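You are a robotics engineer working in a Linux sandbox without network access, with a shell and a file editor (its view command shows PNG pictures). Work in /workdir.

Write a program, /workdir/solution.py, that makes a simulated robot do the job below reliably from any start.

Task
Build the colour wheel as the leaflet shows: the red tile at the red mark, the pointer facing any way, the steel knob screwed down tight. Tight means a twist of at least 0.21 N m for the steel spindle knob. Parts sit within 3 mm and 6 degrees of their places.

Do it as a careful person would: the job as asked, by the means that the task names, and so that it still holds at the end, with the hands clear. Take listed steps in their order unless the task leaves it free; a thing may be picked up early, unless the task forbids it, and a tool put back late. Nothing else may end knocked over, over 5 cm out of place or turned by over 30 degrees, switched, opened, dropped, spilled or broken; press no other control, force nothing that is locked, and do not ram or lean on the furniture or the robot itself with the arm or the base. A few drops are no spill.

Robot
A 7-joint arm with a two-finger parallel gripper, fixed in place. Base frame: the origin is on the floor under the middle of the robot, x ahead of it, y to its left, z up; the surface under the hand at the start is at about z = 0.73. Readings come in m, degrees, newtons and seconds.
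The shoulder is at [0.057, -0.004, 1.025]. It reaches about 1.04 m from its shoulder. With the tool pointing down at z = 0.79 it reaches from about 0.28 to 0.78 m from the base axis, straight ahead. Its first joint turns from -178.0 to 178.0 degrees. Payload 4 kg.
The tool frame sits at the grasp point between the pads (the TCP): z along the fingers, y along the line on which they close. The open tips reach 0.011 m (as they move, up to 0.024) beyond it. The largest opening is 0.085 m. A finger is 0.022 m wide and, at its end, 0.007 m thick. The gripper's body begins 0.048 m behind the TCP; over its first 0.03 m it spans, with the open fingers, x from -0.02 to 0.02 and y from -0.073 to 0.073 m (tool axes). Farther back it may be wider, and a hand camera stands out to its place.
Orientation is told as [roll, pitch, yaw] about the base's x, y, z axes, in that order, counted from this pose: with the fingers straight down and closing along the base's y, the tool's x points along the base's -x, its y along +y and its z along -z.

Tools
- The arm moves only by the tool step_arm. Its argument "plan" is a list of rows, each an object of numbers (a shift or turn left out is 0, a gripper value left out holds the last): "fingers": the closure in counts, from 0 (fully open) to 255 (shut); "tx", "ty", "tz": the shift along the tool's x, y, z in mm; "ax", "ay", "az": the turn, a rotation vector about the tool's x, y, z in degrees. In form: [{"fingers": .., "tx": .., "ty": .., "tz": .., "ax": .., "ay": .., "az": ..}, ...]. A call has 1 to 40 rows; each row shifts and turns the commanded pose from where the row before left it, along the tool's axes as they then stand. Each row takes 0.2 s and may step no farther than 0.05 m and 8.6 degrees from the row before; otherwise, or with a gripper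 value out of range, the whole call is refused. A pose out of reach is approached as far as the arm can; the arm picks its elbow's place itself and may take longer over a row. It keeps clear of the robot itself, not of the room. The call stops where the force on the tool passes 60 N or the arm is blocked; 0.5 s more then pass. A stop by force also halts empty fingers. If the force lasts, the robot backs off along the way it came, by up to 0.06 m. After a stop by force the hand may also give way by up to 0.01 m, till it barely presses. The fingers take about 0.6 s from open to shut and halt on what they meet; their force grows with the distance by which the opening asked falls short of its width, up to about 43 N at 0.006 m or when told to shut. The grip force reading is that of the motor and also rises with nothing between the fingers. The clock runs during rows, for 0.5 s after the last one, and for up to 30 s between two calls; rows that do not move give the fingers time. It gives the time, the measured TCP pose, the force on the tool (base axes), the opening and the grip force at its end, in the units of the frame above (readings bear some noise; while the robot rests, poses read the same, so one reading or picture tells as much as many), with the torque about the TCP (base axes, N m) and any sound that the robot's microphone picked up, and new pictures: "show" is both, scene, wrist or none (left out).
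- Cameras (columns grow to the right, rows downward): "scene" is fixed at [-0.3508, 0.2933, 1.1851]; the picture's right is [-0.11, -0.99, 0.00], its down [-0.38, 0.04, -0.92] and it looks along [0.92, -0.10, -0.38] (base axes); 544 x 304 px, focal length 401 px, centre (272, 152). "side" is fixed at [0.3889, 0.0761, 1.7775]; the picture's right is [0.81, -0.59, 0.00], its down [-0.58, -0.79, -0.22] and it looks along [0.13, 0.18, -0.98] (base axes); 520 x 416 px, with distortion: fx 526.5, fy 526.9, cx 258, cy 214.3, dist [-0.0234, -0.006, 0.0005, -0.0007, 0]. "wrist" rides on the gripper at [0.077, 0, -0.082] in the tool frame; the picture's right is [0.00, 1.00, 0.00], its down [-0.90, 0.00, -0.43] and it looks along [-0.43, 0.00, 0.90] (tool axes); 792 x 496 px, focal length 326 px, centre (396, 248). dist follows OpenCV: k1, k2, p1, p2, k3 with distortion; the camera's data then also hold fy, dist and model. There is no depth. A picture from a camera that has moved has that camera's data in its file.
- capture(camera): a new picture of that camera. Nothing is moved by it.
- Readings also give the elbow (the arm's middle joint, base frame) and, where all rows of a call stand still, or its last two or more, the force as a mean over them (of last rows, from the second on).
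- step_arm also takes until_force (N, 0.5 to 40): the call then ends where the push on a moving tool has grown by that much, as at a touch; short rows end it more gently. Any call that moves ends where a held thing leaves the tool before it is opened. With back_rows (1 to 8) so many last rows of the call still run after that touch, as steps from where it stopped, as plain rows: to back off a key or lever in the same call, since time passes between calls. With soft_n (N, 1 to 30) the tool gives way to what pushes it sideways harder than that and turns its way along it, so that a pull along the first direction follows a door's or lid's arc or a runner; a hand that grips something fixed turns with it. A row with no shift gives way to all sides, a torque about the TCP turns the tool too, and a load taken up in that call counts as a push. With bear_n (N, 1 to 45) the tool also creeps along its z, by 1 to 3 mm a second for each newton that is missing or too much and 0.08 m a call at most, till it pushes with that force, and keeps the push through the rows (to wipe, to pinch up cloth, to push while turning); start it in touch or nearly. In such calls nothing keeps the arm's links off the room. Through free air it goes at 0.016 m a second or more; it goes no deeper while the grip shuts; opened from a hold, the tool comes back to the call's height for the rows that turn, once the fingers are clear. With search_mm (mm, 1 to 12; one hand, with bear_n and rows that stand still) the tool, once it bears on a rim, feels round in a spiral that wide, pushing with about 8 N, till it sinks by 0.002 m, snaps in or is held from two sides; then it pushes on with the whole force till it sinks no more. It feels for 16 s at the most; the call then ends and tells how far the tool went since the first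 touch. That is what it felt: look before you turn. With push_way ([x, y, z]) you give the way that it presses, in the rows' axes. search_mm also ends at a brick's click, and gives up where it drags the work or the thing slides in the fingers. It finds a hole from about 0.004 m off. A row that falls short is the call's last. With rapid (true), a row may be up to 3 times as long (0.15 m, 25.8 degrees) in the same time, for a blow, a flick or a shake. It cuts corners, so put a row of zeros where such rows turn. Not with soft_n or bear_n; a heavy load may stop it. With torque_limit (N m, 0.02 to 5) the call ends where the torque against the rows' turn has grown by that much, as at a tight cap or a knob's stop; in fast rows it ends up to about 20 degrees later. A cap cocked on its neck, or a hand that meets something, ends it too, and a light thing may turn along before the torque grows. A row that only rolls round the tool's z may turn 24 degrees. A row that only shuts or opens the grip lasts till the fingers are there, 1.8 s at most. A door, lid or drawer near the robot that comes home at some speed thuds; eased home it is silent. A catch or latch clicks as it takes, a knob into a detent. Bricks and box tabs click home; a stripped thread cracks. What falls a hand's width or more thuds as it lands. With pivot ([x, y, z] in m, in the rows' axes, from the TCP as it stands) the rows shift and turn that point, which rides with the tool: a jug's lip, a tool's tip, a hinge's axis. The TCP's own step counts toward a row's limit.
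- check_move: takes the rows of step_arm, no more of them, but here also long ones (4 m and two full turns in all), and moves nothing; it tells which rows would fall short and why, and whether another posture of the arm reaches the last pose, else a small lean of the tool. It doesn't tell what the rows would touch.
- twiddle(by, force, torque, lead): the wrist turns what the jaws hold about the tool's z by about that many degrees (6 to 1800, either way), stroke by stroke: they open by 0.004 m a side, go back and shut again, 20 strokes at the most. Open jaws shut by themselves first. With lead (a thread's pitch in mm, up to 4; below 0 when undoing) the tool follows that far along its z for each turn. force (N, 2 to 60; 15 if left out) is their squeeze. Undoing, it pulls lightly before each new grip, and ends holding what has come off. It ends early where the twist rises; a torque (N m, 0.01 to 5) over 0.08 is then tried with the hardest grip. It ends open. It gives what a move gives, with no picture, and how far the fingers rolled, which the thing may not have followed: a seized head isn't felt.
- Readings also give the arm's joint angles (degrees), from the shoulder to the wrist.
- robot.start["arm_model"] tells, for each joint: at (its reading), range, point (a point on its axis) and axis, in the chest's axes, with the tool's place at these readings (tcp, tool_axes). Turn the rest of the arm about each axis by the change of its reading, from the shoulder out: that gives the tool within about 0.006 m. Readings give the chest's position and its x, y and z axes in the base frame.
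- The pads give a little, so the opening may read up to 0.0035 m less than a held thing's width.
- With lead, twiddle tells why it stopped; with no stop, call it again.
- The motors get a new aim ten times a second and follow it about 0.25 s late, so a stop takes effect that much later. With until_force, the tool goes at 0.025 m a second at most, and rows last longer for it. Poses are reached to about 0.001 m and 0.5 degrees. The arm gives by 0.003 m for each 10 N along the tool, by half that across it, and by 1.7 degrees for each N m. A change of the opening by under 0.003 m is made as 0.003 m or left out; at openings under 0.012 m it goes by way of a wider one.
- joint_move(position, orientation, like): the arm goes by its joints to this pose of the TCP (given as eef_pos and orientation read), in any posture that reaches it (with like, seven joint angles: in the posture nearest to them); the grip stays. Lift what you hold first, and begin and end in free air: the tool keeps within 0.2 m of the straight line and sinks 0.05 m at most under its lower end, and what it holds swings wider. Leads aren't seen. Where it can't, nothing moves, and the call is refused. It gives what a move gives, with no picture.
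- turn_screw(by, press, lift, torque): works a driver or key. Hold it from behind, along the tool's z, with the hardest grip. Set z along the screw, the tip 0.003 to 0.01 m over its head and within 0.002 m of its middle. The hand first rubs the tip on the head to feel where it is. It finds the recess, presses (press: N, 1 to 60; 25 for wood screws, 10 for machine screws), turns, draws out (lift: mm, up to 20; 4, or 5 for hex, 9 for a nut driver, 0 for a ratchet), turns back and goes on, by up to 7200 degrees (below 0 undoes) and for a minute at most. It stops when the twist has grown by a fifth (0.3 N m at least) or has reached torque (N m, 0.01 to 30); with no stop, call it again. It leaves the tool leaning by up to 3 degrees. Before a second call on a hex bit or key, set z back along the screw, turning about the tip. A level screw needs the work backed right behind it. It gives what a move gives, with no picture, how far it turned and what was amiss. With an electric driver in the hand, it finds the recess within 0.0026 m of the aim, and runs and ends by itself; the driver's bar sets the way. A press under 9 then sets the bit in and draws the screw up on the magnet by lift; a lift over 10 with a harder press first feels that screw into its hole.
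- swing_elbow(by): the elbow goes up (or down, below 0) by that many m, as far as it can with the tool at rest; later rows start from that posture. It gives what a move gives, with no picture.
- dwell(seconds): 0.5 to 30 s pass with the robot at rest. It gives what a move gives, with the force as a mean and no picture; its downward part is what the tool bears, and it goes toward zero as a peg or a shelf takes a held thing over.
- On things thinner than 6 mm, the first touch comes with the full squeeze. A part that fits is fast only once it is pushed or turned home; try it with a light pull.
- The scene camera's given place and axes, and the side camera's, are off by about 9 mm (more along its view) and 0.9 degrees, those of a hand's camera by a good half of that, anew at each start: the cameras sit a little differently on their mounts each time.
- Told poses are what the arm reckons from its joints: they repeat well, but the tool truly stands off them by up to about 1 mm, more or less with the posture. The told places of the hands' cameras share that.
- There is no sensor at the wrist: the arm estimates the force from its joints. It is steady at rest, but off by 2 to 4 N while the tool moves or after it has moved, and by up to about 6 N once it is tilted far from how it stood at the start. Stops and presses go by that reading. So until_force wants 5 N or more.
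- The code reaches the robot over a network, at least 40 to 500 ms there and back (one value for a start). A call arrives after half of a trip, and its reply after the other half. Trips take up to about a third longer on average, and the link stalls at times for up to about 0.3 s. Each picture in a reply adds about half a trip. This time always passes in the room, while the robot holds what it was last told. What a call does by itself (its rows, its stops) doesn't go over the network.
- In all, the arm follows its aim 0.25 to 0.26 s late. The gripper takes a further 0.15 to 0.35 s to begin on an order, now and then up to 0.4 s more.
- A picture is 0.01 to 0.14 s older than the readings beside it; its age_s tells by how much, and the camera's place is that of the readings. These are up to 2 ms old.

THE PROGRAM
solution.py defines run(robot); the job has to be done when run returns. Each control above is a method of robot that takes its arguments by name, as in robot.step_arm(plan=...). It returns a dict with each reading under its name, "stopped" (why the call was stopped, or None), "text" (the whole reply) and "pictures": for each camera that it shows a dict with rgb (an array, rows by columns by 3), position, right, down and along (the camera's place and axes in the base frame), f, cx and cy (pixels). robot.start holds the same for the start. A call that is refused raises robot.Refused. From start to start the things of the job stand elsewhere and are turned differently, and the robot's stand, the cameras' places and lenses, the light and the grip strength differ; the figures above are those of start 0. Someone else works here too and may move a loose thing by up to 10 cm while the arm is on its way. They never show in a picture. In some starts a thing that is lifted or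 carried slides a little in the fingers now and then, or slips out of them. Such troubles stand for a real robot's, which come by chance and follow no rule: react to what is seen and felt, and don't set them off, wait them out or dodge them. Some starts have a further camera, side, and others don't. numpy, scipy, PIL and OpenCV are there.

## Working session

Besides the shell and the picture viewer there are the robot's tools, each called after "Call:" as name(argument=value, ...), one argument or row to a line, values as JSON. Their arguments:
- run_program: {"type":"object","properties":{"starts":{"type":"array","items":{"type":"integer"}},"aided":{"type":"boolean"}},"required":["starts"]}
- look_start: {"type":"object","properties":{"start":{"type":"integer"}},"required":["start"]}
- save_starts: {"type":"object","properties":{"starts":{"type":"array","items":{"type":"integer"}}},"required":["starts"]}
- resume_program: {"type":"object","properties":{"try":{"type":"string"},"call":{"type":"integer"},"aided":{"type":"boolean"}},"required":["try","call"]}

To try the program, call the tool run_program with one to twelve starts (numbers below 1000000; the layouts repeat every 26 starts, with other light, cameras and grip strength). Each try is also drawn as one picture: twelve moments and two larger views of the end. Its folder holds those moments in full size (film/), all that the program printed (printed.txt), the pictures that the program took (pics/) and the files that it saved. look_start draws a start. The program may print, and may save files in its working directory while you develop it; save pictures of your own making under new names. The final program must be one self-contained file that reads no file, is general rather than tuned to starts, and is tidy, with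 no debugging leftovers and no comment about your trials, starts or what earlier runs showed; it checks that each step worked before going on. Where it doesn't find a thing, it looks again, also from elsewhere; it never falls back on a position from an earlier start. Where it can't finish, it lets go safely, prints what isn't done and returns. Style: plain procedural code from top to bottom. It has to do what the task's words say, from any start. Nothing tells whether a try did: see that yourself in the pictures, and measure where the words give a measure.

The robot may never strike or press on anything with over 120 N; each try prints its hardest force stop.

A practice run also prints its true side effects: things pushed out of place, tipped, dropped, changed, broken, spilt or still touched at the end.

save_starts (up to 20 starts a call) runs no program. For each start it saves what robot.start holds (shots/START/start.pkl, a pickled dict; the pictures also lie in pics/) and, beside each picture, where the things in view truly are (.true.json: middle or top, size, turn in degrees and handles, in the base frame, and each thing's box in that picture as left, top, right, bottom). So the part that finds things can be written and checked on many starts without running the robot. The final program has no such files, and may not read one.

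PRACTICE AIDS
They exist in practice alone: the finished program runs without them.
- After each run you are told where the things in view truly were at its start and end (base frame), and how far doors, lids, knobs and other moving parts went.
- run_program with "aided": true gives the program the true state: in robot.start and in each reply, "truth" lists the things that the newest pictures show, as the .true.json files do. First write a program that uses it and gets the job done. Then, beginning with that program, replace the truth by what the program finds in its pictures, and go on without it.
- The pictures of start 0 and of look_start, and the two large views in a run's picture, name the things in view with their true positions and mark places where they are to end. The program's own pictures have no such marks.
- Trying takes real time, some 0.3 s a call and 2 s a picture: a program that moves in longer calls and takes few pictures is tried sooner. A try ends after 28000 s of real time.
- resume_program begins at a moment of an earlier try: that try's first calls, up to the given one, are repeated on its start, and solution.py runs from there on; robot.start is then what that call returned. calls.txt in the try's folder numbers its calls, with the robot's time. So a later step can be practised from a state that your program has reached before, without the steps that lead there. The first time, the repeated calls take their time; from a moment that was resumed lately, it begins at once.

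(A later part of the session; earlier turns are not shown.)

View /workdir/v/end018.png

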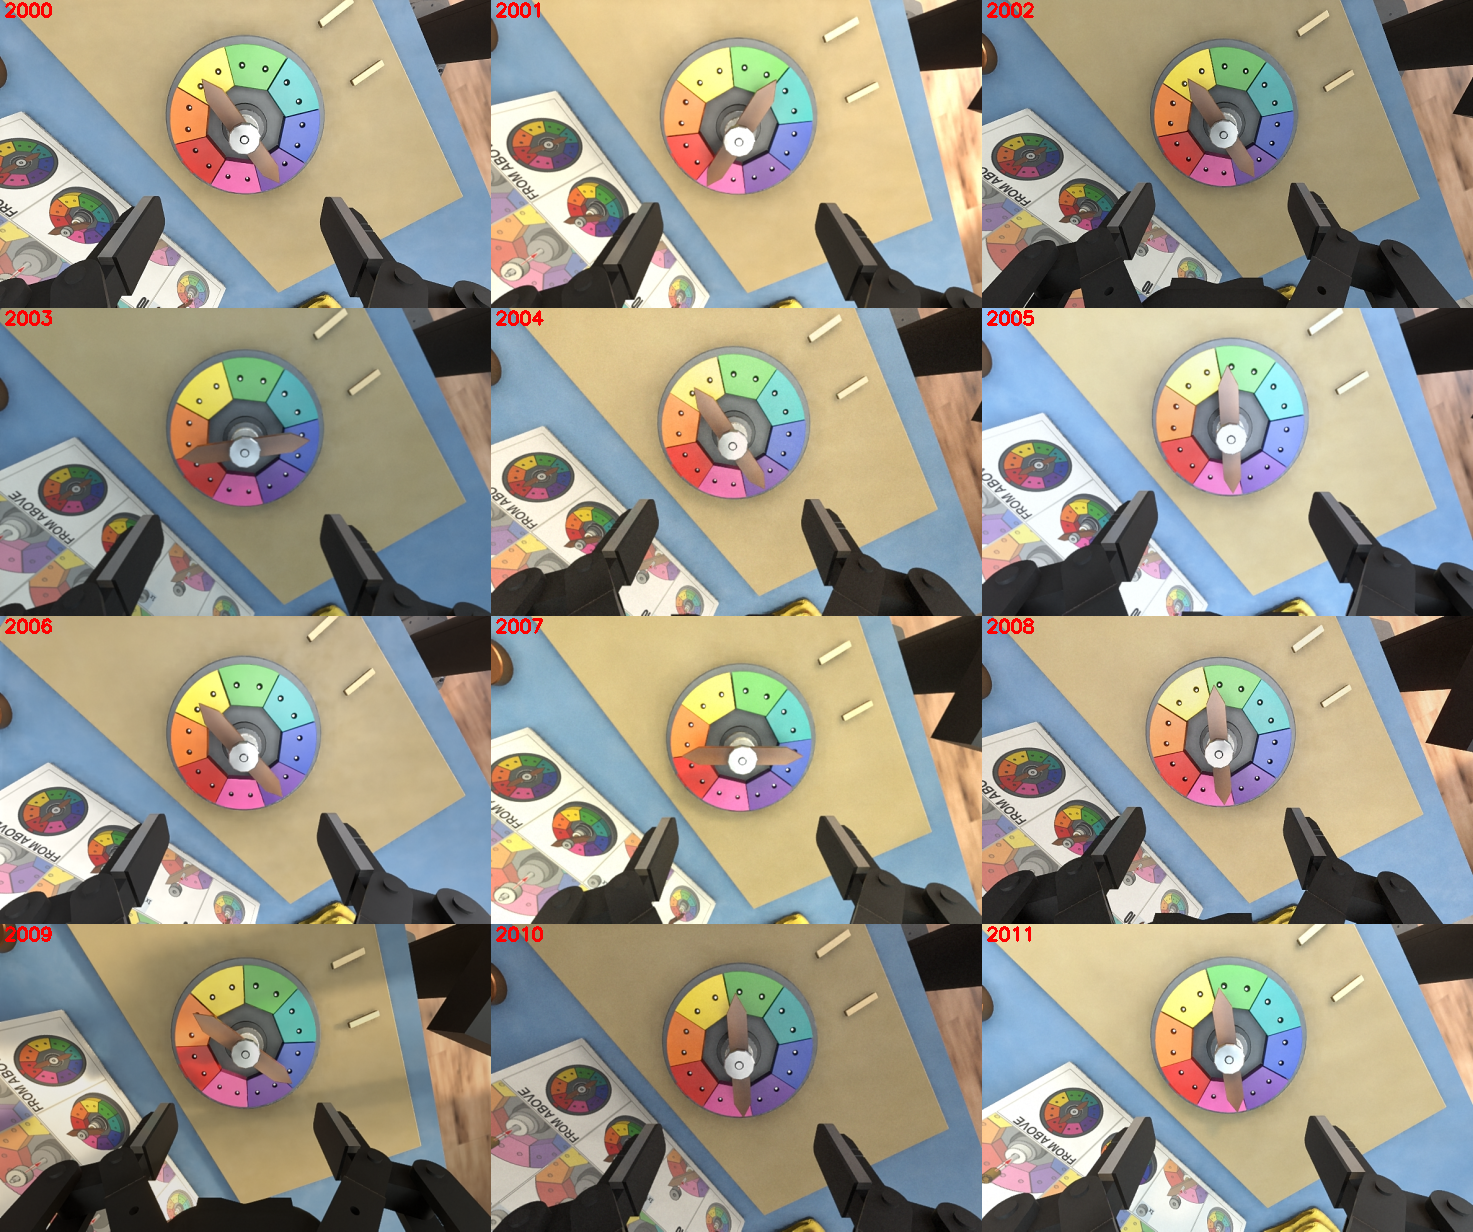

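Call:
run_program(
  starts=[2012,2013,2014,2015,2016,2017,2018,2019,2020,2021,2022,2023],
)

```text
start 2012: the program ran to its end; ended at 1569 s after 472 calls; force stops 0; side effects: none; picture: runs/019_start2012/film.png
truly, at the start (base frame, m): red wheel tile middle [0.488, 0.558, 0.747], turned 31.0 degrees; orange wheel tile middle [0.725, 0.244, 0.747], turned 153.0 degrees; yellow wheel tile middle [0.418, 0.381, 0.747], turned 34.0 degrees; green wheel tile middle [0.665, 0.064, 0.747], turned -131.0 degrees; teal wheel tile middle [0.874, 0.221, 0.747], turned -15.0 degrees; blue wheel tile middle [0.312, 0.43, 0.747], turned 47.0 degrees; purple wheel tile middle [0.781, 0.102, 0.745], turned -58.0 degrees; pink wheel tile middle [0.527, 0.499, 0.747], turned -138.0 degrees; black tone disc middle [0.392, 0.485, 0.745], turned -45.0 degrees; grey tone disc middle [0.649, 0.173, 0.745], turned -9.0 degrees; white tone disc middle [0.352, 0.334, 0.745], turned -41.0 degrees; brass spacer middle [0.813, 0.297, 0.747], turned -2.0 degrees; wooden pointer middle [0.475, 0.221, 0.75], turned -45.0 degrees; steel spindle knob middle [0.566, 0.163, 0.747], turned 48.0 degrees; colour wheel board middle [0.566, 0.311, 0.738], turned -45.0 degrees; colour wheel base middle [0.587, 0.333, 0.786], turned -45.0 degrees
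truly, at the end (base frame, m): red wheel tile middle [0.635, 0.381, 0.763], turned -45.0 degrees; orange wheel tile middle [0.655, 0.333, 0.763], turned -90.0 degrees; yellow wheel tile middle [0.635, 0.285, 0.763], turned -135.0 degrees; green wheel tile middle [0.587, 0.264, 0.763], turned -180.0 degrees; teal wheel tile middle [0.539, 0.285, 0.763], turned 135.0 degrees; blue wheel tile middle [0.519, 0.333, 0.763], turned 90.0 degrees; purple wheel tile middle [0.539, 0.381, 0.763], turned 45.0 degrees; pink wheel tile middle [0.587, 0.4, 0.763], turned 0.0 degrees; black tone disc middle [0.587, 0.333, 0.761], turned 172.0 degrees; grey tone disc middle [0.587, 0.333, 0.773], turned 77.0 degrees; white tone disc middle [0.587, 0.333, 0.785], turned 24.0 degrees; brass spacer middle [0.587, 0.332, 0.799], turned 53.0 degrees; wooden pointer middle [0.587, 0.332, 0.811], turned 15.0 degrees; steel spindle knob middle [0.587, 0.333, 0.824], turned 3.0 degrees; colour wheel base middle [0.587, 0.333, 0.786], turned -45.0 degrees; colour wheel board middle [0.566, 0.311, 0.738], turned -45.0 degrees
The colour wheel is built and the knob is tight.

start 2013: the program ran to its end; ended at 1684 s after 493 calls; force stops 0; side effects: none; picture: runs/019_start2013/film.png
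truly, at the start (base frame, m): red wheel tile middle [0.372, 0.612, 0.747], turned -52.0 degrees; orange wheel tile middle [0.684, 0.332, 0.747], turned -49.0 degrees; yellow wheel tile middle [0.29, 0.44, 0.747], turned -123.0 degrees; green wheel tile middle [0.586, 0.093, 0.747], turned -12.0 degrees; teal wheel tile middle [0.773, 0.242, 0.746], turned 35.0 degrees; blue wheel tile middle [0.16, 0.426, 0.747], turned 32.0 degrees; purple wheel tile middle [0.633, 0.173, 0.747], turned 49.0 degrees; pink wheel tile middle [0.421, 0.534, 0.747], turned -138.0 degrees; black tone disc middle [0.204, 0.513, 0.743], turned 40.0 degrees; grey tone disc middle [0.554, 0.199, 0.745], turned -123.0 degrees; white tone disc middle [0.286, 0.524, 0.745], turned -66.0 degrees; brass spacer middle [0.236, 0.307, 0.738], turned 136.0 degrees; wooden pointer middle [0.369, 0.256, 0.75], turned -45.0 degrees; steel spindle knob middle [0.434, 0.176, 0.747], turned 14.0 degrees; colour wheel board middle [0.459, 0.347, 0.738], turned -45.0 degrees; colour wheel base middle [0.481, 0.368, 0.786], turned -45.0 degrees
truly, at the end (base frame, m): red wheel tile middle [0.529, 0.416, 0.763], turned -45.0 degrees; orange wheel tile middle [0.548, 0.368, 0.763], turned -90.0 degrees; yellow wheel tile middle [0.529, 0.32, 0.763], turned -134.0 degrees; green wheel tile middle [0.481, 0.3, 0.763], turned 180.0 degrees; teal wheel tile middle [0.433, 0.32, 0.763], turned 135.0 degrees; blue wheel tile middle [0.413, 0.368, 0.763], turned 90.0 degrees; purple wheel tile middle [0.433, 0.416, 0.763], turned 45.0 degrees; pink wheel tile middle [0.481, 0.435, 0.763], turned 0.0 degrees; black tone disc middle [0.481, 0.367, 0.761], turned -12.0 degrees; grey tone disc middle [0.481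, 0.368, 0.773], turned 163.0 degrees; white tone disc middle [0.481, 0.368, 0.785], turned -156.0 degrees; brass spacer middle [0.481, 0.368, 0.799], turned -93.0 degrees; wooden pointer middle [0.481, 0.368, 0.811], turned 44.0 degrees; steel spindle knob middle [0.481, 0.368, 0.824], turned 35.0 degrees; colour wheel base middle [0.481, 0.368, 0.786], turned -45.0 degrees; colour wheel board middle [0.459, 0.347, 0.738], turned -45.0 degrees
The colour wheel is built and the knob is tight.

start 2014: the program ran to its end; ended at 1703 s after 475 calls; force stops 0; side effects: none; picture: runs/019_start2014/film.png
truly, at the start (base frame, m): red wheel tile middle [0.392, 0.598, 0.747], turned 125.0 degrees; orange wheel tile middle [0.753, 0.343, 0.747], turned -138.0 degrees; yellow wheel tile middle [0.392, 0.482, 0.747], turned -164.0 degrees; green wheel tile middle [0.615, 0.134, 0.747], turned 134.0 degrees; teal wheel tile middle [0.798, 0.276, 0.747], turned -24.0 degrees; blue wheel tile middle [0.303, 0.539, 0.745], turned 147.0 degrees; purple wheel tile middle [0.74, 0.179, 0.747], turned -90.0 degrees; pink wheel tile middle [0.527, 0.569, 0.747], turned -138.0 degrees; black tone disc middle [0.297, 0.401, 0.743], turned -153.0 degrees; grey tone disc middle [0.639, 0.228, 0.745], turned -112.0 degrees; white tone disc middle [0.431, 0.265, 0.742], turned 106.0 degrees; brass spacer middle [0.859, 0.325, 0.747], turned -118.0 degrees; wooden pointer middle [0.475, 0.291, 0.75], turned -45.0 degrees; steel spindle knob middle [0.531, 0.186, 0.747], turned -150.0 degrees
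truly, at the end (base frame, m): red wheel tile middle [0.635, 0.451, 0.763], turned -45.0 degrees; orange wheel tile middle [0.655, 0.403, 0.763], turned -90.0 degrees; yellow wheel tile middle [0.635, 0.355, 0.763], turned -135.0 degrees; green wheel tile middle [0.587, 0.335, 0.763], turned -180.0 degrees; teal wheel tile middle [0.539, 0.355, 0.763], turned 135.0 degrees; blue wheel tile middle [0.519, 0.403, 0.763], turned 91.0 degrees; purple wheel tile middle [0.539, 0.451, 0.763], turned 45.0 degrees; pink wheel tile middle [0.587, 0.471, 0.763], turned 0.0 degrees; black tone disc middle [0.588, 0.403, 0.761], turned -60.0 degrees; grey tone disc middle [0.587, 0.403, 0.773], turned -28.0 degrees; white tone disc middle [0.587, 0.404, 0.785], turned 45.0 degrees; brass spacer middle [0.587, 0.403, 0.799], turned -83.0 degrees; wooden pointer middle [0.587, 0.403, 0.811], turned 165.0 degrees; steel spindle knob middle [0.587, 0.403, 0.824], turned -174.0 degrees; colour wheel base middle [0.587, 0.403, 0.786], turned -45.0 degrees; colour wheel board middle [0.566, 0.382, 0.738], turned -45.0 degrees
The colour wheel is built and the knob is tight.

start 2015: the program ran to its end; ended at 1713 s after 469 calls; force stops 0; side effects: none; picture: runs/019_start2015/film.png
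truly, at the start (base frame, m): red wheel tile middle [0.38, 0.53, 0.747], turned 10.0 degrees; orange wheel tile middle [0.631, 0.21, 0.747], turned 16.0 degrees; yellow wheel tile middle [0.346, 0.389, 0.747], turned 47.0 degrees; green wheel tile middle [0.523, -0.024, 0.747], turned -99.0 degrees; teal wheel tile middle [0.737, 0.162, 0.747], turned 33.0 degrees; blue wheel tile middle [0.159, 0.346, 0.747], turned -127.0 degrees; purple wheel tile middle [0.596, 0.032, 0.747], turned 103.0 degrees; pink wheel tile middle [0.457, 0.492, 0.747], turned -119.0 degrees; black tone disc middle [0.235, 0.405, 0.745], turned -68.0 degrees; grey tone disc middle [0.498, 0.069, 0.745], turned 15.0 degrees; white tone disc middle [0.293, 0.325, 0.745], turned 148.0 degrees; brass spacer middle [0.456, 0.011, 0.738], turned 133.0 degrees; wooden pointer middle [0.369, 0.185, 0.75], turned -45.0 degrees; steel spindle knob middle [0.449, 0.103, 0.747], turned -45.0 degrees
truly, at the end (base frame, m): red wheel tile middle [0.529, 0.345, 0.763], turned -45.0 degrees; orange wheel tile middle [0.549, 0.297, 0.763], turned -90.0 degrees; yellow wheel tile middle [0.529, 0.249, 0.763], turned -135.0 degrees; green wheel tile middle [0.481, 0.229, 0.763], turned 180.0 degrees; teal wheel tile middle [0.433, 0.249, 0.763], turned 135.0 degrees; blue wheel tile middle [0.413, 0.297, 0.763], turned 90.0 degrees; purple wheel tile middle [0.433, 0.345, 0.763], turned 45.0 degrees; pink wheel tile middle [0.481, 0.365, 0.763], turned 0.0 degrees; black tone disc middle [0.48, 0.297, 0.761], turned 140.0 degrees; grey tone disc middle [0.481, 0.297, 0.773], turned -136.0 degrees; white tone disc middle [0.481, 0.297, 0.785], turned -9.0 degrees; brass spacer middle [0.481, 0.297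, 0.799], turned 176.0 degrees; wooden pointer middle [0.481, 0.297, 0.811], turned 135.0 degrees; steel spindle knob middle [0.481, 0.297, 0.824], turned -55.0 degrees; colour wheel base middle [0.481, 0.297, 0.786], turned -45.0 degrees; colour wheel board middle [0.46, 0.276, 0.738], turned -45.0 degrees
The colour wheel is built and the knob is tight.

start 2016: the program ran to its end; ended at 1660 s after 469 calls; force stops 0; side effects: none; picture: runs/019_start2016/film.png
truly, at the start (base frame, m): red wheel tile middle [0.494, 0.469, 0.747], turned 8.0 degrees; orange wheel tile middle [0.79, 0.153, 0.747], turned 62.0 degrees; yellow wheel tile middle [0.488, 0.318, 0.747], turned 47.0 degrees; green wheel tile middle [0.694, -0.103, 0.747], turned 23.0 degrees; teal wheel tile middle [0.911, 0.13, 0.747], turned 124.0 degrees; blue wheel tile middle [0.3, 0.311, 0.747], turned -11.0 degrees; purple wheel tile middle [0.783, 0.002, 0.747], turned -34.0 degrees; pink wheel tile middle [0.565, 0.425, 0.747], turned -135.0 degrees; black tone disc middle [0.421, 0.36, 0.745], turned 126.0 degrees; grey tone disc middle [0.744, 0.088, 0.745], turned 134.0 degrees; white tone disc middle [0.421, 0.202, 0.745], turned -98.0 degrees; brass spacer middle [0.578, -0.04, 0.738], turned 132.0 degrees; wooden pointer middle [0.51, 0.115, 0.75], turned -45.0 degrees; steel spindle knob middle [0.59, 0.032, 0.747], turned -45.0 degrees; colour wheel board middle [0.601, 0.205, 0.738], turned -45.0 degrees; colour wheel base middle [0.622, 0.227, 0.786], turned -45.0 degrees
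truly, at the end (base frame, m): red wheel tile middle [0.671, 0.274, 0.763], turned -44.0 degrees; orange wheel tile middle [0.691, 0.226, 0.763], turned -89.0 degrees; yellow wheel tile middle [0.671, 0.177, 0.763], turned -135.0 degrees; green wheel tile middle [0.623, 0.158, 0.763], turned 179.0 degrees; teal wheel tile middle [0.575, 0.177, 0.763], turned 135.0 degrees; blue wheel tile middle [0.555, 0.226, 0.763], turned 89.0 degrees; purple wheel tile middle [0.575, 0.274, 0.763], turned 45.0 degrees; pink wheel tile middle [0.623, 0.294, 0.763], turned 0.0 degrees; black tone disc middle [0.623, 0.226, 0.761], turned -26.0 degrees; grey tone disc middle [0.623, 0.225, 0.773], turned 9.0 degrees; white tone disc middle [0.622, 0.226, 0.785], turned 139.0 degrees; brass spacer middle [0.623, 0.226, 0.799], turned 62.0 degrees; wooden pointer middle [0.623, 0.226, 0.811], turned -15.0 degrees; steel spindle knob middle [0.623, 0.226, 0.824], turned -56.0 degrees; colour wheel base middle [0.623, 0.226, 0.786], turned -45.0 degrees; colour wheel board middle [0.601, 0.205, 0.738], turned -45.0 degrees
The colour wheel is built and the knob is tight.

start 2017: the program ran to its end; ended at 1671 s after 482 calls; force stops 0; side effects: none; picture: runs/019_start2017/film.png
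truly, at the start (base frame, m): red wheel tile middle [0.431, 0.523, 0.747], turned 49.0 degrees; orange wheel tile middle [0.741, 0.263, 0.747], turned 85.0 degrees; yellow wheel tile middle [0.388, 0.363, 0.747], turned -19.0 degrees; green wheel tile middle [0.641, -0.012, 0.747], turned -108.0 degrees; teal wheel tile middle [0.854, 0.173, 0.744], turned 81.0 degrees; blue wheel tile middle [0.295, 0.292, 0.747], turned 96.0 degrees; purple wheel tile middle [0.716, 0.111, 0.747], turned -154.0 degrees; pink wheel tile middle [0.476, 0.436, 0.747], turned 127.0 degrees; black tone disc middle [0.341, 0.477, 0.745], turned -162.0 degrees; grey tone disc middle [0.631, 0.162, 0.745], turned 56.0 degrees; white tone disc middle [0.375, 0.182, 0.742], turned -96.0 degrees; brass spacer middle [0.545, 0.043, 0.747], turned -4.0 degrees; wooden pointer middle [0.44, 0.185, 0.75], turned -45.0 degrees; steel spindle knob middle [0.507, 0.106, 0.747], turned 151.0 degrees; colour wheel base middle [0.551, 0.297, 0.786], turned -45.0 degrees; colour wheel board middle [0.53, 0.276, 0.738], turned -45.0 degrees
truly, at the end (base frame, m): red wheel tile middle [0.6, 0.346, 0.763], turned -45.0 degrees; orange wheel tile middle [0.619, 0.297, 0.763], turned -90.0 degrees; yellow wheel tile middle [0.6, 0.25, 0.763], turned -135.0 degrees; green wheel tile middle [0.552, 0.23, 0.763], turned 180.0 degrees; teal wheel tile middle [0.504, 0.249, 0.763], turned 135.0 degrees; blue wheel tile middle [0.484, 0.298, 0.763], turned 90.0 degrees; purple wheel tile middle [0.504, 0.346, 0.763], turned 44.0 degrees; pink wheel tile middle [0.552, 0.365, 0.763], turned 1.0 degrees; black tone disc middle [0.551, 0.298, 0.761], turned 19.0 degrees; grey tone disc middle [0.552,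 0.297, 0.773], turned -126.0 degrees; white tone disc middle [0.551, 0.297, 0.785], turned 14.0 degrees; brass spacer middle [0.551, 0.298, 0.799], turned 111.0 degrees; wooden pointer middle [0.552, 0.297, 0.811], turned 75.0 degrees; steel spindle knob middle [0.552, 0.297, 0.824], turned -177.0 degrees; colour wheel base middle [0.552, 0.297, 0.786], turned -45.0 degrees; colour wheel board middle [0.53, 0.276, 0.738], turned -45.0 degrees
The pink part has slipped out of the fingers.
The colour wheel is built and the knob is tight.

start 2018: the program ran to its end; ended at 1818 s after 508 calls; force stops 0; side effects: none; picture: runs/019_start2018/film.png
truly, at the start (base frame, m): red wheel tile middle [0.489, 0.453, 0.747], turned 177.0 degrees; orange wheel tile middle [0.788, 0.166, 0.747], turned -138.0 degrees; yellow wheel tile middle [0.491, 0.289, 0.747], turned -136.0 degrees; green wheel tile middle [0.689, -0.074, 0.747], turned 136.0 degrees; teal wheel tile middle [0.919, 0.115, 0.747], turned 150.0 degrees; blue wheel tile middle [0.313, 0.305, 0.747], turned -119.0 degrees; purple wheel tile middle [0.769, -0.031, 0.747], turned 148.0 degrees; pink wheel tile middle [0.562, 0.392, 0.747], turned -138.0 degrees; black tone disc middle [0.382, 0.405, 0.743], turned -71.0 degrees; grey tone disc middle [0.793, 0.071, 0.745], turned 72.0 degrees; white tone disc middle [0.404, 0.302, 0.745], turned -52.0 degrees; brass spacer middle [0.421, 0.121, 0.738], turned -46.0 degrees; wooden pointer middle [0.511, 0.115, 0.75], turned -45.0 degrees; steel spindle knob middle [0.599, 0.059, 0.747], turned -180.0 degrees; colour wheel base middle [0.622, 0.226, 0.786], turned -45.0 degrees; colour wheel board middle [0.601, 0.205, 0.738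], turned -45.0 degrees
truly, at the end (base frame, m): red wheel tile middle [0.671, 0.274, 0.763], turned -45.0 degrees; orange wheel tile middle [0.69, 0.226, 0.763], turned -90.0 degrees; yellow wheel tile middle [0.671, 0.178, 0.763], turned -135.0 degrees; green wheel tile middle [0.623, 0.159, 0.763], turned -180.0 degrees; teal wheel tile middle [0.575, 0.178, 0.763], turned 135.0 degrees; blue wheel tile middle [0.554, 0.227, 0.763], turned 90.0 degrees; purple wheel tile middle [0.574, 0.274, 0.763], turned 45.0 degrees; pink wheel tile middle [0.623, 0.295, 0.763], turned 0.0 degrees; black tone disc middle [0.622, 0.227, 0.761], turned 72.0 degrees; grey tone disc middle [0.622, 0.227, 0.773], turned -143.0 degrees; white tone disc middle [0.623, 0.227, 0.785], turned 82.0 degrees; brass spacer middle [0.623, 0.226, 0.799], turned 26.0 degrees; wooden pointer middle [0.622, 0.227, 0.811], turned -105.0 degrees; steel spindle knob middle [0.622, 0.226, 0.824], turned 155.0 degrees; colour wheel base middle [0.622, 0.226, 0.786], turned -45.0 degrees; colour wheel board middle [0.601, 0.205, 0.738], turned -45.0 degrees
The grey part has slipped out of the fingers.
The colour wheel is built and the knob is tight.

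start 2019: the program ran to its end; ended at 1699 s after 465 calls; force stops 0; side effects: none; picture: runs/019_start2019/film.png
truly, at the start (base frame, m): red wheel tile middle [0.396, 0.629, 0.747], turned 49.0 degrees; orange wheel tile middle [0.682, 0.343, 0.747], turned -138.0 degrees; yellow wheel tile middle [0.382, 0.495, 0.747], turned 47.0 degrees; green wheel tile middle [0.592, 0.079, 0.747], turned -140.0 degrees; teal wheel tile middle [0.784, 0.321, 0.747], turned -174.0 degrees; blue wheel tile middle [0.201, 0.473, 0.747], turned -138.0 degrees; purple wheel tile middle [0.693, 0.2, 0.747], turned 92.0 degrees; pink wheel tile middle [0.456, 0.569, 0.747], turned -138.0 degrees; black tone disc middle [0.286, 0.355, 0.745], turned -133.0 degrees; grey tone disc middle [0.607, 0.287, 0.745], turned 12.0 degrees; white tone disc middle [0.225, 0.401, 0.742], turned -96.0 degrees; brass spacer middle [0.544, 0.099, 0.747], turned -33.0 degrees; wooden pointer middle [0.404, 0.291, 0.75], turned -45.0 degrees; steel spindle knob middle [0.487, 0.178, 0.747], turned -93.0 degrees; colour wheel base middle [0.516, 0.403, 0.786], turned -45.0 degrees; colour wheel board middle [0.495, 0.382, 0.738], turned -45.0 degrees
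truly, at the end (base frame, m): red wheel tile middle [0.564, 0.451, 0.763], turned -45.0 degrees; orange wheel tile middle [0.584, 0.403, 0.763], turned -90.0 degrees; yellow wheel tile middle [0.565, 0.355, 0.763], turned -135.0 degrees; green wheel tile middle [0.517, 0.335, 0.763], turned -180.0 degrees; teal wheel tile middle [0.468, 0.355, 0.763], turned 135.0 degrees; blue wheel tile middle [0.449, 0.403, 0.763], turned 90.0 degrees; purple wheel tile middle [0.469, 0.451, 0.763], turned 45.0 degrees; pink wheel tile middle [0.516, 0.471, 0.763], turned 0.0 degrees; black tone disc middle [0.516, 0.404, 0.761], turned 43.0 degrees; grey tone disc middle [0.516, 0.403, 0.773], turned -171.0 degrees; white tone disc middle [0.517, 0.404, 0.785], turned 78.0 degrees; brass spacer middle [0.516, 0.403, 0.799], turned 148.0 degrees; wooden pointer middle [0.516, 0.403, 0.811], turned 134.0 degrees; steel spindle knob middle [0.516, 0.403, 0.824], turned -51.0 degrees; colour wheel base middle [0.516, 0.403, 0.786], turned -45.0 degrees; colour wheel board middle [0.495, 0.382, 0.738], turned -45.0 degrees
The colour wheel is built and the knob is tight.

start 2020: the program ran to its end; ended at 1797 s after 467 calls; force stops 0; side effects: none; picture: runs/019_start2020/film.png
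truly, at the start (base frame, m): red wheel tile middle [0.427, 0.437, 0.747], turned -136.0 degrees; orange wheel tile middle [0.718, 0.166, 0.747], turned -138.0 degrees; yellow wheel tile middle [0.417, 0.318, 0.747], turned 47.0 degrees; green wheel tile middle [0.647, -0.096, 0.746], turned 86.0 degrees; teal wheel tile middle [0.778, 0.106, 0.747], turned 42.0 degrees; blue wheel tile middle [0.251, 0.236, 0.745], turned -47.0 degrees; purple wheel tile middle [0.704, 0.032, 0.747], turned 49.0 degrees; pink wheel tile middle [0.491, 0.393, 0.747], turned -138.0 degrees; black tone disc middle [0.34, 0.395, 0.745], turned 24.0 degrees; grey tone disc middle [0.585, 0.023, 0.745], turned 149.0 degrees; white tone disc middle [0.312, 0.175, 0.743], turned -166.0 degrees; brass spacer middle [0.461, 0.022, 0.738], turned 147.0 degrees; wooden pointer middle [0.44, 0.115, 0.75], turned -45.0 degrees; steel spindle knob middle [0.525, 0.001, 0.747], turned 61.0 degrees
truly, at the end (base frame, m): red wheel tile middle [0.6, 0.274, 0.763], turned -45.0 degrees; orange wheel tile middle [0.62, 0.226, 0.763], turned -90.0 degrees; yellow wheel tile middle [0.6, 0.178, 0.763], turned -134.0 degrees; green wheel tile middle [0.551, 0.158, 0.763], turned 180.0 degrees; teal wheel tile middle [0.504, 0.178, 0.763], turned 136.0 degrees; blue wheel tile middle [0.483, 0.227, 0.763], turned 90.0 degrees; purple wheel tile middle [0.504, 0.274, 0.763], turned 45.0 degrees; pink wheel tile middle [0.552, 0.294, 0.763], turned 0.0 degrees; black tone disc middle [0.552, 0.226, 0.761], turned 141.0 degrees; grey tone disc middle [0.552, 0.227, 0.773], turned -82.0 degrees; white tone disc middle [0.552, 0.225, 0.785], turned 71.0 degrees; brass spacer middle [0.552, 0.226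, 0.799], turned 147.0 degrees; wooden pointer middle [0.552, 0.226, 0.811], turned 135.0 degrees; steel spindle knob middle [0.552, 0.226, 0.824], turned 34.0 degrees; colour wheel base middle [0.552, 0.226, 0.786], turned -45.0 degrees; colour wheel board middle [0.53, 0.205, 0.738], turned -45.0 degrees
The colour wheel is built and the knob is tight.

start 2021: the program ran to its end; ended at 1817 s after 508 calls; force stops 0; side effects: none; picture: runs/019_start2021/film.png
truly, at the start (base frame, m): red wheel tile middle [0.406, 0.577, 0.745], turned 171.0 degrees; orange wheel tile middle [0.826, 0.318, 0.747], turned 54.0 degrees; yellow wheel tile middle [0.488, 0.46, 0.747], turned 47.0 degrees; green wheel tile middle [0.679, 0.139, 0.747], turned 10.0 degrees; teal wheel tile middle [0.884, 0.242, 0.747], turned 158.0 degrees; blue wheel tile middle [0.353, 0.446, 0.747], turned -133.0 degrees; purple wheel tile middle [0.774, 0.174, 0.747], turned 49.0 degrees; pink wheel tile middle [0.562, 0.557, 0.747], turned -152.0 degrees; black tone disc middle [0.39, 0.365, 0.745], turned -151.0 degrees; grey tone disc middle [0.735, 0.256, 0.745], turned 144.0 degrees; white tone disc middle [0.305, 0.388, 0.741], turned -173.0 degrees; brass spacer middle [0.726, 0.039, 0.738], turned -135.0 degrees; wooden pointer middle [0.51, 0.256, 0.75], turned -45.0 degrees; steel spindle knob middle [0.612, 0.18, 0.747], turned -112.0 degrees; colour wheel board middle [0.601, 0.347, 0.738], turned -45.0 degrees; colour wheel base middle [0.622, 0.368, 0.786], turned -45.0 degrees
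truly, at the end (base frame, m): red wheel tile middle [0.671, 0.416, 0.763], turned -46.0 degrees; orange wheel tile middle [0.69, 0.368, 0.763], turned -90.0 degrees; yellow wheel tile middle [0.67, 0.32, 0.763], turned -135.0 degrees; green wheel tile middle [0.622, 0.3, 0.763], turned 180.0 degrees; teal wheel tile middle [0.574, 0.32, 0.763], turned 135.0 degrees; blue wheel tile middle [0.554, 0.368, 0.763], turned 90.0 degrees; purple wheel tile middle [0.574, 0.416, 0.763], turned 45.0 degrees; pink wheel tile middle [0.622, 0.435, 0.763], turned 0.0 degrees; black tone disc middle [0.622, 0.368, 0.761], turned -3.0 degrees; grey tone disc middle [0.622, 0.367, 0.773], turned 9.0 degrees; white tone disc middle [0.622, 0.368, 0.785], turned -33.0 degrees; brass spacer middle [0.623, 0.368, 0.799], turned 64.0 degrees; wooden pointer middle [0.622, 0.368, 0.811], turned 134.0 degrees; steel spindle knob middle [0.622, 0.368, 0.824], turned -146.0 degrees; colour wheel base middle [0.622, 0.368, 0.786], turned -45.0 degrees; colour wheel board middle [0.601, 0.347, 0.738], turned -45.0 degrees
The colour wheel is built and the knob is tight.

start 2022: the program ran to its end; ended at 1621 s after 459 calls; force stops 0; side effects: none; picture: runs/019_start2022/film.png
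truly, at the start (base frame, m): red wheel tile middle [0.438, 0.583, 0.747], turned -55.0 degrees; orange wheel tile middle [0.67, 0.24, 0.747], turned -152.0 degrees; yellow wheel tile middle [0.382, 0.424, 0.747], turned 47.0 degrees; green wheel tile middle [0.538, 0.022, 0.746], turned 138.0 degrees; teal wheel tile middle [0.777, 0.204, 0.747], turned 174.0 degrees; blue wheel tile middle [0.213, 0.356, 0.747], turned -93.0 degrees; purple wheel tile middle [0.69, 0.134, 0.747], turned 76.0 degrees; pink wheel tile middle [0.456, 0.499, 0.747], turned -138.0 degrees; black tone disc middle [0.322, 0.484, 0.745], turned -45.0 degrees; grey tone disc middle [0.593, 0.169, 0.745], turned -30.0 degrees; white tone disc middle [0.289, 0.32, 0.745], turned 20.0 degrees; brass spacer middle [0.594, 0.093, 0.747], turned 55.0 degrees; wooden pointer middle [0.404, 0.221, 0.75], turned -45.0 degrees; steel spindle knob middle [0.495, 0.1, 0.747], turned -15.0 degrees
truly, at the end (base frame, m): red wheel tile middle [0.565, 0.381, 0.763], turned -45.0 degrees; orange wheel tile middle [0.585, 0.334, 0.763], turned -89.0 degrees; yellow wheel tile middle [0.565, 0.285, 0.763], turned -135.0 degrees; green wheel tile middle [0.518, 0.265, 0.763], turned -180.0 degrees; teal wheel tile middle [0.469, 0.285, 0.763], turned 135.0 degrees; blue wheel tile middle [0.448, 0.333, 0.763], turned 90.0 degrees; purple wheel tile middle [0.469, 0.38, 0.763], turned 45.0 degrees; pink wheel tile middle [0.516, 0.401, 0.763], turned 0.0 degrees; black tone disc middle [0.516, 0.333, 0.761], turned 168.0 degrees; grey tone disc middle [0.517, 0.333, 0.773], turned 120.0 degrees; white tone disc middle [0.516, 0.333, 0.785], turned 165.0 degrees; brass spacer middle [0.516, 0.333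, 0.799], turned -170.0 degrees; wooden pointer middle [0.517, 0.333, 0.811], turned 75.0 degrees; steel spindle knob middle [0.517, 0.333, 0.824], turned -28.0 degrees; colour wheel base middle [0.517, 0.333, 0.786], turned -45.0 degrees; colour wheel board middle [0.495, 0.311, 0.738], turned -45.0 degrees
The colour wheel is built and the knob is tight.

start 2023: the program ran to its end; ended at 1596 s after 462 calls; force stops 0; side effects: none; picture: runs/019_start2023/film.png
truly, at the start (base frame, m): red wheel tile middle [0.456, 0.551, 0.747], turned -40.0 degrees; orange wheel tile middle [0.761, 0.258, 0.747], turned -154.0 degrees; yellow wheel tile middle [0.399, 0.39, 0.747], turned -123.0 degrees; green wheel tile middle [0.57, 0.02, 0.747], turned -134.0 degrees; teal wheel tile middle [0.821, 0.158, 0.747], turned 49.0 degrees; blue wheel tile middle [0.274, 0.343, 0.747], turned 102.0 degrees; purple wheel tile middle [0.686, 0.099, 0.747], turned 77.0 degrees; pink wheel tile middle [0.459, 0.446, 0.747], turned 127.0 degrees; black tone disc middle [0.343, 0.475, 0.745], turned 69.0 degrees; grey tone disc middle [0.643, 0.163, 0.745], turned -45.0 degrees; white tone disc middle [0.348, 0.294, 0.745], turned 98.0 degrees; brass spacer middle [0.597, -0.022, 0.747], turned -156.0 degrees; wooden pointer middle [0.44, 0.185, 0.75], turned -45.0 degrees; steel spindle knob middle [0.496, 0.084, 0.747], turned -175.0 degrees; colour wheel board middle [0.53, 0.276, 0.738], turned -45.0 degrees; colour wheel base middle [0.551, 0.297, 0.786], turned -45.0 degrees
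truly, at the end (base frame, m): red wheel tile middle [0.599, 0.345, 0.763], turned -45.0 degrees; orange wheel tile middle [0.62, 0.297, 0.763], turned -90.0 degrees; yellow wheel tile middle [0.6, 0.249, 0.763], turned -136.0 degrees; green wheel tile middle [0.552, 0.229, 0.763], turned -180.0 degrees; teal wheel tile middle [0.504, 0.249, 0.763], turned 135.0 degrees; blue wheel tile middle [0.484, 0.298, 0.763], turned 90.0 degrees; purple wheel tile middle [0.504, 0.345, 0.763], turned 45.0 degrees; pink wheel tile middle [0.552, 0.365, 0.763], turned 0.0 degrees; black tone disc middle [0.552, 0.297, 0.761], turned -78.0 degrees; grey tone disc middle [0.552, 0.297, 0.773], turned 135.0 degrees; white tone disc middle [0.552, 0.297, 0.785], turned -98.0 degrees; wooden pointer middle [0.551, 0.297, 0.811], turned 14.0 degrees; steel spindle knob middle [0.551, 0.297, 0.824], turned -145.0 degrees; colour wheel base middle [0.551, 0.297, 0.786], turned -45.0 degrees; colour wheel board middle [0.53, 0.276, 0.738], turned -45.0 degrees; colour wheel leaflet middle [0.721, 0.568, 0.863], turned -44.0 degrees
The colour wheel is built and the knob is tight.
```

View /workdir/v/sp2023.png

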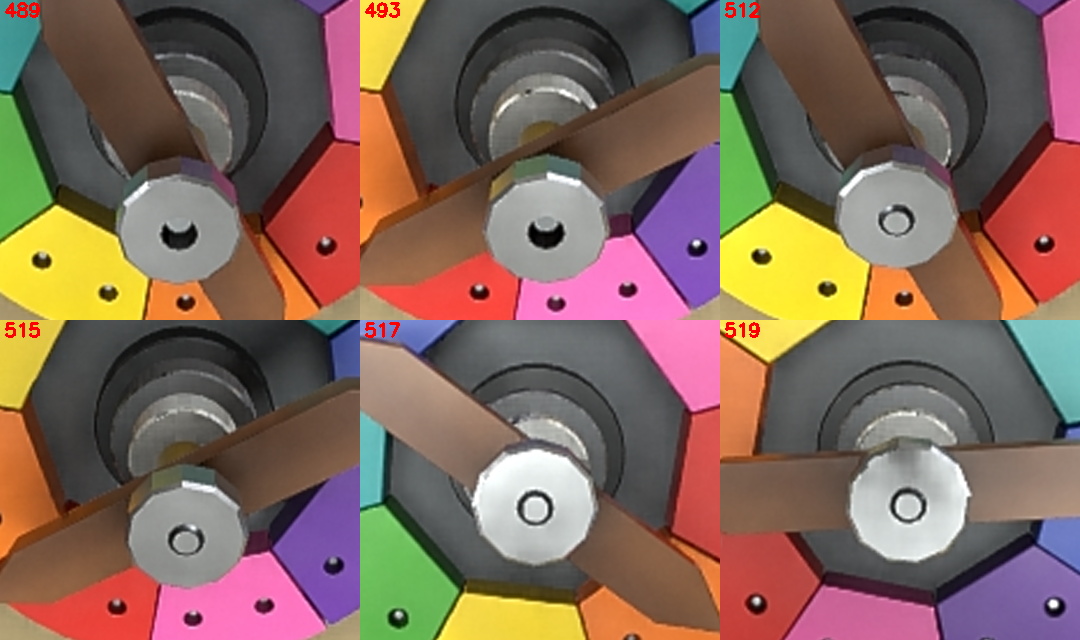

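```bash
cd /workdir && cat > solution.py <<'EOF'
def run(robot):
    def tell(tag, r):
        k = [t for t in r.get('truth') or [] if 'knob' in t['name']]
        print(tag, 'yaw', r['orientation'][2], 'tz', r['wrist_torque'][2], 'w', r['width'], 'knob', k and k[0]['yaw'])
    tell('open', robot.step_arm(plan=[{}] * 3, show='wrist'))
    tell('shut', robot.step_arm(plan=[{'fingers': 255}] + [{}] * 5, show='wrist'))
    for k in range(10):
        tell(k, robot.step_arm(plan=[{'az': 0.7}, {}, {}, {}], show='wrist'))
EOF
```

```text
(no output)
```

Call:
resume_program(
  try="019_start2023",
  call=450,
  aided=true,
)

```text
start 2023: the program ran to its end; ended at 1571 s after 12 calls; force stops 0; side effects: wheel nut is still touched; picture: runs/020_start2023/film.png
truly, at the start (base frame, m): red wheel tile middle [0.456, 0.551, 0.747], turned -40.0 degrees; orange wheel tile middle [0.761, 0.258, 0.747], turned -154.0 degrees; yellow wheel tile middle [0.399, 0.39, 0.747], turned -123.0 degrees; green wheel tile middle [0.57, 0.02, 0.747], turned -134.0 degrees; teal wheel tile middle [0.821, 0.158, 0.747], turned 49.0 degrees; blue wheel tile middle [0.274, 0.343, 0.747], turned 102.0 degrees; purple wheel tile middle [0.686, 0.099, 0.747], turned 77.0 degrees; pink wheel tile middle [0.459, 0.446, 0.747], turned 127.0 degrees; black tone disc middle [0.343, 0.475, 0.745], turned 69.0 degrees; grey tone disc middle [0.643, 0.163, 0.745], turned -45.0 degrees; white tone disc middle [0.348, 0.294, 0.745], turned 98.0 degrees; brass spacer middle [0.597, -0.022, 0.747], turned -156.0 degrees; wooden pointer middle [0.44, 0.185, 0.75], turned -45.0 degrees; steel spindle knob middle [0.496, 0.084, 0.747], turned -175.0 degrees; colour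 wheel board middle [0.53, 0.276, 0.738], turned -45.0 degrees; colour wheel base middle [0.551, 0.297, 0.786], turned -45.0 degrees
truly, at the end (base frame, m): red wheel tile middle [0.599, 0.345, 0.763], turned -45.0 degrees; orange wheel tile middle [0.62, 0.297, 0.763], turned -91.0 degrees; yellow wheel tile middle [0.6, 0.249, 0.763], turned -136.0 degrees; green wheel tile middle [0.552, 0.229, 0.763], turned -180.0 degrees; teal wheel tile middle [0.504, 0.249, 0.763], turned 135.0 degrees; blue wheel tile middle [0.484, 0.298, 0.763], turned 90.0 degrees; purple wheel tile middle [0.504, 0.345, 0.763], turned 45.0 degrees; pink wheel tile middle [0.552, 0.365, 0.763], turned -1.0 degrees; black tone disc middle [0.552, 0.297, 0.761], turned -78.0 degrees; grey tone disc middle [0.552, 0.297, 0.773], turned 135.0 degrees; white tone disc middle [0.552, 0.297, 0.785], turned -99.0 degrees; wooden pointer middle [0.551, 0.297, 0.811], turned 14.0 degrees; steel spindle knob middle [0.551, 0.297, 0.824], turned -149.0 degrees; colour wheel base middle [0.551, 0.297, 0.786], turned -45.0 degrees; colour wheel board middle [0.53, 0.276, 0.738], turned -45.0 degrees; colour wheel leaflet middle [0.721, 0.568, 0.863], turned -44.0 degrees
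open yaw -175.2 tz -0.06 w 0.0445 knob -145.0
shut yaw -175.2 tz -0.03 w 0.0289 knob -145.0
0 yaw -175.4 tz 0.13 w 0.0289 knob -145.0
1 yaw -176.1 tz 0.18 w 0.0289 knob -146.0
2 yaw -176.8 tz 0.12 w 0.0289 knob -146.0
3 yaw -177.4 tz 0.21 w 0.0291 knob -146.0
4 yaw -178.0 tz 0.13 w 0.0291 knob -147.0
5 yaw -178.6 tz 0.28 w 0.0291 knob -147.0
6 yaw -179.3 tz 0.32 w 0.0291 knob -148.0
7 yaw -180.0 tz 0.24 w 0.0291 knob -148.0
8 yaw 179.3 tz 0.32 w 0.0291 knob -149.0
9 yaw 178.7 tz 0.37 w 0.0291 knob -149.0
```

```bash
cd /workdir && cp final_v1.py solution.py && cmp solution.py runs/019_start2023/solution.py && echo restored
```

```text
restored
```

```bash
cd /workdir && for r in 016_start53 017_start101 017_start55; do grep -E "twiddle|  knob" runs/$r/dev.log | tail -n 8 | cut -c1-330; echo; done; for r in 010_start0 011_start4 012_start4; do echo == $r; wc -l runs/$r/solution.py; cut -c1-260 runs/$r/printed.txt | tail -n 22; done
```

```text
1 [450] twiddle None 900.0 [-0.5 -0.4 -3.   0.5  0.   0. ] [-0.31, -0.18, 0.0]
1 [451]   knob -93.0 [0.587, 0.262, 0.825]
1 [453]    text twiddle stopped: the twist at the wrist rose to the torque asked for
1 [453] twiddle the twist at the wrist rose to the torque asked for 373.0 [  0.4   0.3  -1.8   0.2   0.5 160.3] [-0.14, -0.21, 0.07]
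1 [454]   knob -115.0 [0.587, 0.262, 0.824]
1 [456]    text twiddle stopped: the twist at the wrist rose to the torque asked for
1 [456] twiddle the twist at the wrist rose to the torque asked for 2.0 [ 0.   0.1  1.3 -0.2 -0.1 -3.8] [-0.35, -0.19, 0.2]
1 [457]   knob -118.0 [0.587, 0.262, 0.824]

1 [500] twiddle None 900.0 [ 0.4  0.  -2.2  0.4  0.6 -0.4] [0.2, -0.22, -0.08]
1 [501]   knob -1.0 [0.551, 0.297, 0.825]
1 [503]    text twiddle stopped: the twist at the wrist rose to the torque asked for
1 [503] twiddle the twist at the wrist rose to the torque asked for 383.0 [ -0.2   0.   -1.2  -1.   -0.  154.1] [0.38, -0.11, -0.22]
1 [504]   knob -26.0 [0.551, 0.297, 0.824]
1 [506]    text twiddle stopped: the twist at the wrist rose to the torque asked for
1 [506] twiddle the twist at the wrist rose to the torque asked for 1.0 [-0.6  0.  -0.  -0.1  0.3 -2.6] [0.44, -0.17, -0.37]
1 [507]   knob -27.0 [0.551, 0.297, 0.824]

1 [546] twiddle None 730.0 [  0.2   0.2  -2.6   0.5   0.3 -10.3] [0.06, -0.29, -0.03]
1 [547]   knob 110.0 [0.551, 0.297, 0.826]
1 [549]    text twiddle stopped: the twist at the wrist rose to the torque asked for
1 [549] twiddle the twist at the wrist rose to the torque asked for 540.0 [ -0.5   0.   -1.2  -0.6   0.1 168.8] [-0.03, -0.23, -0.04]
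1 [550]   knob -82.0 [0.551, 0.297, 0.824]
1 [552]    text twiddle stopped: the twist at the wrist rose to the torque asked for
1 [552] twiddle the twist at the wrist rose to the torque asked for 2.0 [ 0.1  0.   0.   0.1 -0.2 -3.2] [-0.32, -0.18, -0.03]
1 [553]   knob -84.0 [0.551, 0.297, 0.824]

== 010_start0
8 runs/010_start0/solution.py
start 1004.8 [0.6304, 0.1309, 0.8467] [-2.1, -0.6, 174.0] [3.0, 49.0, -17.1, 71.2, 12.1, 61.5, -26.3] [-0.3, -0.2, -0.5]
dwell 1005.9 [0.63, 0.1314, 0.8469] [-2.1, -0.6, 174.0] [3.1, 48.9, -17.2, 71.2, 12.1, 61.5, -26.3] [0.1, -0.5, -0.3]
dwell 1007.4 [0.63, 0.1314, 0.8468] [-2.1, -0.6, 174.0] [3.1, 48.9, -17.2, 71.2, 12.1, 61.5, -26.3] [0.1, -0.4, -0.1]
zero 1008.2 [0.63, 0.1314, 0.8468] [-2.1, -0.6, 174.0] [3.1, 48.9, -17.2, 71.2, 12.1, 61.5, -26.3] [0.1, -0.4, -0.2]
zero 1009.0 [0.63, 0.1314, 0.8468] [-2.1, -0.6, 174.0] [3.1, 48.9, -17.2, 71.2, 12.1, 61.5, -26.3] [0.1, -0.4, -0.2]
zero 1009.8 [0.63, 0.1314, 0.8468] [-2.1, -0.6, 174.0] [3.1, 48.9, -17.2, 71.2, 12.1, 61.5, -26.3] [0.1, -0.5, -0.3]
zero 1010.6 [0.63, 0.1314, 0.8468] [-2.1, -0.6, 174.0] [3.1, 48.9, -17.2, 71.2, 12.1, 61.5, -26.3] [0.1, -0.4, -0.2]
zero5 1012.2 [0.63, 0.1314, 0.8468] [-2.1, -0.6, 174.0] [3.1, 48.9, -17.2, 71.2, 12.1, 61.5, -26.3] [0.0, -0.4, -0.1]
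dwell 1013.8 [0.63, 0.1314, 0.8468] [-2.1, -0.6, 174.0] [3.1, 48.9, -17.2, 71.2, 12.1, 61.5, -26.3] [0.0, -0.4, -0.1]
up 1014.6 [0.6298, 0.1314, 0.8512] [-2.1, -0.6, 174.0] [3.1, 48.6, -17.2, 71.0, 12.0, 62.1, -26.3] [-0.4, -1.3, -1.5]
zero 1015.3 [0.63, 0.1313, 0.8514] [-2.1, -0.6, 174.0] [3.1, 48.6, -17.2, 70.9, 12.0, 62.1, -26.2] [-0.2, -1.2, -1.2]
== 011_start4
12 runs/011_start4/solution.py
start:111.0/-0.01['stopped: the twist at the wrist rose to the torque asked for'] shut0.0288:111.0/0.0 -:112.0/-0.29 -:113.2/-0.28 -:114.9/-0.26 -:116.3/-0.27 -:117.9/-0.24 -:119.3/-0.18 -:120.8/-0.17 -:122.5/-0.2 -:123.9/-0.12 -:125.5/-0.17 -:127.0/-0.06 -:12
== 012_start4
14 runs/012_start4/solution.py
0]]
fingers rolled: 40.0
strokes: 1 [0.07, 0.0, -0.01] [0.1, 0.6, 70.7]
0]]
fingers rolled: 40.0
strokes: 1 [-0.23, -0.09, -0.03] [-0.4, 0.6, 30.8]
-:112.4/0.01 -:113.7/0.0 -:115.4/-0.05 -:116.9/-0.03 -:118.2/-0.01 -:119.7/0.0 +:118.4/-0.08 +:116.9/-0.05 +:115.5/-0.01 +:113.8/0.0 +:112.3/-0.06 +:110.9/-0.05 +:109.2/-0.01 +:107.9/-0.04 +:106.5/-0.03 +:104.7/-0.02 b:110.9/-0.11
[0.6578, 0.2623, 0.8494]
[0.6524, 0.2712, 0.8489] [5.9, -10.2, -0.6] None
```

```bash
cd /workdir && cat runs/011_start4/solution.py; cat runs/011_start4/printed.txt | cut -c1-1500; cat runs/012_start4/solution.py; cat runs/012_start4/printed.txt | cut -c1-400 | head -30
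```

```text
import numpy as np
def run(robot):
    out=[]
    def p(t,r):
        x=[l for l in r['text'].split('\n') if l.startswith(('heard','stopped'))]
        out.append(f"{t}:{r['orientation'][2]}/{r['wrist_torque'][2]}"+(str(x) if x else ''))
    p('start',robot.start)
    r=robot.step_arm(plan=[{'fingers':255},{},{}]);p(f"shut{r['width']}",r)
    for k in range(12): p('-',robot.step_arm(plan=[{'az':-1.5}]))
    for k in range(40):
        r=robot.step_arm(plan=[{'az':1.5 if k<24 else 5}]);p('+',r)
    print(' '.join(out))
start:111.0/-0.01['stopped: the twist at the wrist rose to the torque asked for'] shut0.0288:111.0/0.0 -:112.0/-0.29 -:113.2/-0.28 -:114.9/-0.26 -:116.3/-0.27 -:117.9/-0.24 -:119.3/-0.18 -:120.8/-0.17 -:122.5/-0.2 -:123.9/-0.12 -:125.5/-0.17 -:127.0/-0.06 -:128.7/-0.06 +:127.5/0.13 +:126.1/0.13 +:124.6/0.12 +:123.3/0.15 +:121.9/0.16 +:120.1/0.2 +:118.8/0.21 +:117.4/0.18 +:115.8/0.21 +:114.3/0.26 +:112.8/0.25 +:111.6/0.25 +:110.0/0.32 +:108.4/0.35 +:107.0/0.33 +:105.4/0.37 +:104.2/0.37 +:102.3/0.32 +:100.9/0.34 +:99.5/0.3 +:98.0/0.27 +:96.5/0.24 +:94.9/0.19 +:93.4/0.19 +:88.3/0.1 +:83.1/0.04 +:78.1/-0.07 +:73.3/0.21 +:68.7/0.17 +:63.4/0.12 +:58.0/0.09 +:53.1/0.03 +:47.9/-0.05 +:43.4/0.24 +:38.2/0.27 +:33.3/0.19 +:28.3/0.09 +:22.8/0.05 +:18.1/0.04 +:13.3/0.25
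import numpy as np
def run(robot):
    out=[]
    def p(t,r):
        x=[l for l in r['text'].split('\n') if l.startswith(('heard','stopped'))]
        out.append(f"{t}:{r['orientation'][2]}/{r['wrist_torque'][2]}"+(str(x) if x else ''))
    for k in range(6): p('-',robot.step_arm(plan=[{'az':-1.5}]))
    for k in range(10): p('+',robot.step_arm(plan=[{'az':1.5}]))
    p('b',robot.step_arm(plan=[{'az':-6}]))
    for k in range(2):
        r=robot.twiddle(by=40,force=43,torque=0.5,lead=1.25);print(r['text'].split('chest axes')[1][50:],r['wrist_torque'],r['orientation'])
    print(' '.join(out))
    r=robot.step_arm(plan=[{'fingers':255},{},{}]);print(r['eef_pos'])
    r=robot.step_arm(plan=[{'ty':1}]*20,until_force=30);print(r['eef_pos'],r['ft_force'],r['stopped'])
0]]
fingers rolled: 40.0
strokes: 1 [0.07, 0.0, -0.01] [0.1, 0.6, 70.7]
0]]
fingers rolled: 40.0
strokes: 1 [-0.23, -0.09, -0.03] [-0.4, 0.6, 30.8]
-:112.4/0.01 -:113.7/0.0 -:115.4/-0.05 -:116.9/-0.03 -:118.2/-0.01 -:119.7/0.0 +:118.4/-0.08 +:116.9/-0.05 +:115.5/-0.01 +:113.8/0.0 +:112.3/-0.06 +:110.9/-0.05 +:109.2/-0.01 +:107.9/-0.04 +:106.5/-0.03 +:104.7/-0.02 b:110.9/-0.11
[0.6578, 0.2623, 0.8494]
[0.6524, 0.2712, 0.8489] [5.9, -10.2, -0.6] None
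```

```bash
cd /workdir && cat > probe.py <<'EOF'
import json
def run(robot):
    out = []
    def tell(tag, r):
        t = {x['name']: x for x in r.get('truth') or []}
        tz = [r['wrist_torque'][2]] + [robot.step_arm(plan=[{}])['wrist_torque'][2] for _ in range(3)]
        out.append((tag, r['orientation'][2], tz, t.get('steel spindle knob', {}).get('yaw'), t.get('colour wheel base', {}).get('yaw')))
    for _ in range(3):
        tell(0, robot.step_arm(plan=[{}], show='wrist'))
    tell(0, robot.step_arm(plan=[{'fingers': 255}] + [{}] * 5, show='wrist'))
    for way, count in ((-1, 24), (1, 27)):
        for k in range(count):
            tell(way, robot.step_arm(plan=[{'az': 1.25 * way}], show='wrist'))
    json.dump(out, open('probe.json', 'w'))
EOF
cp probe.py solution.py
```

```text
(no output)
```

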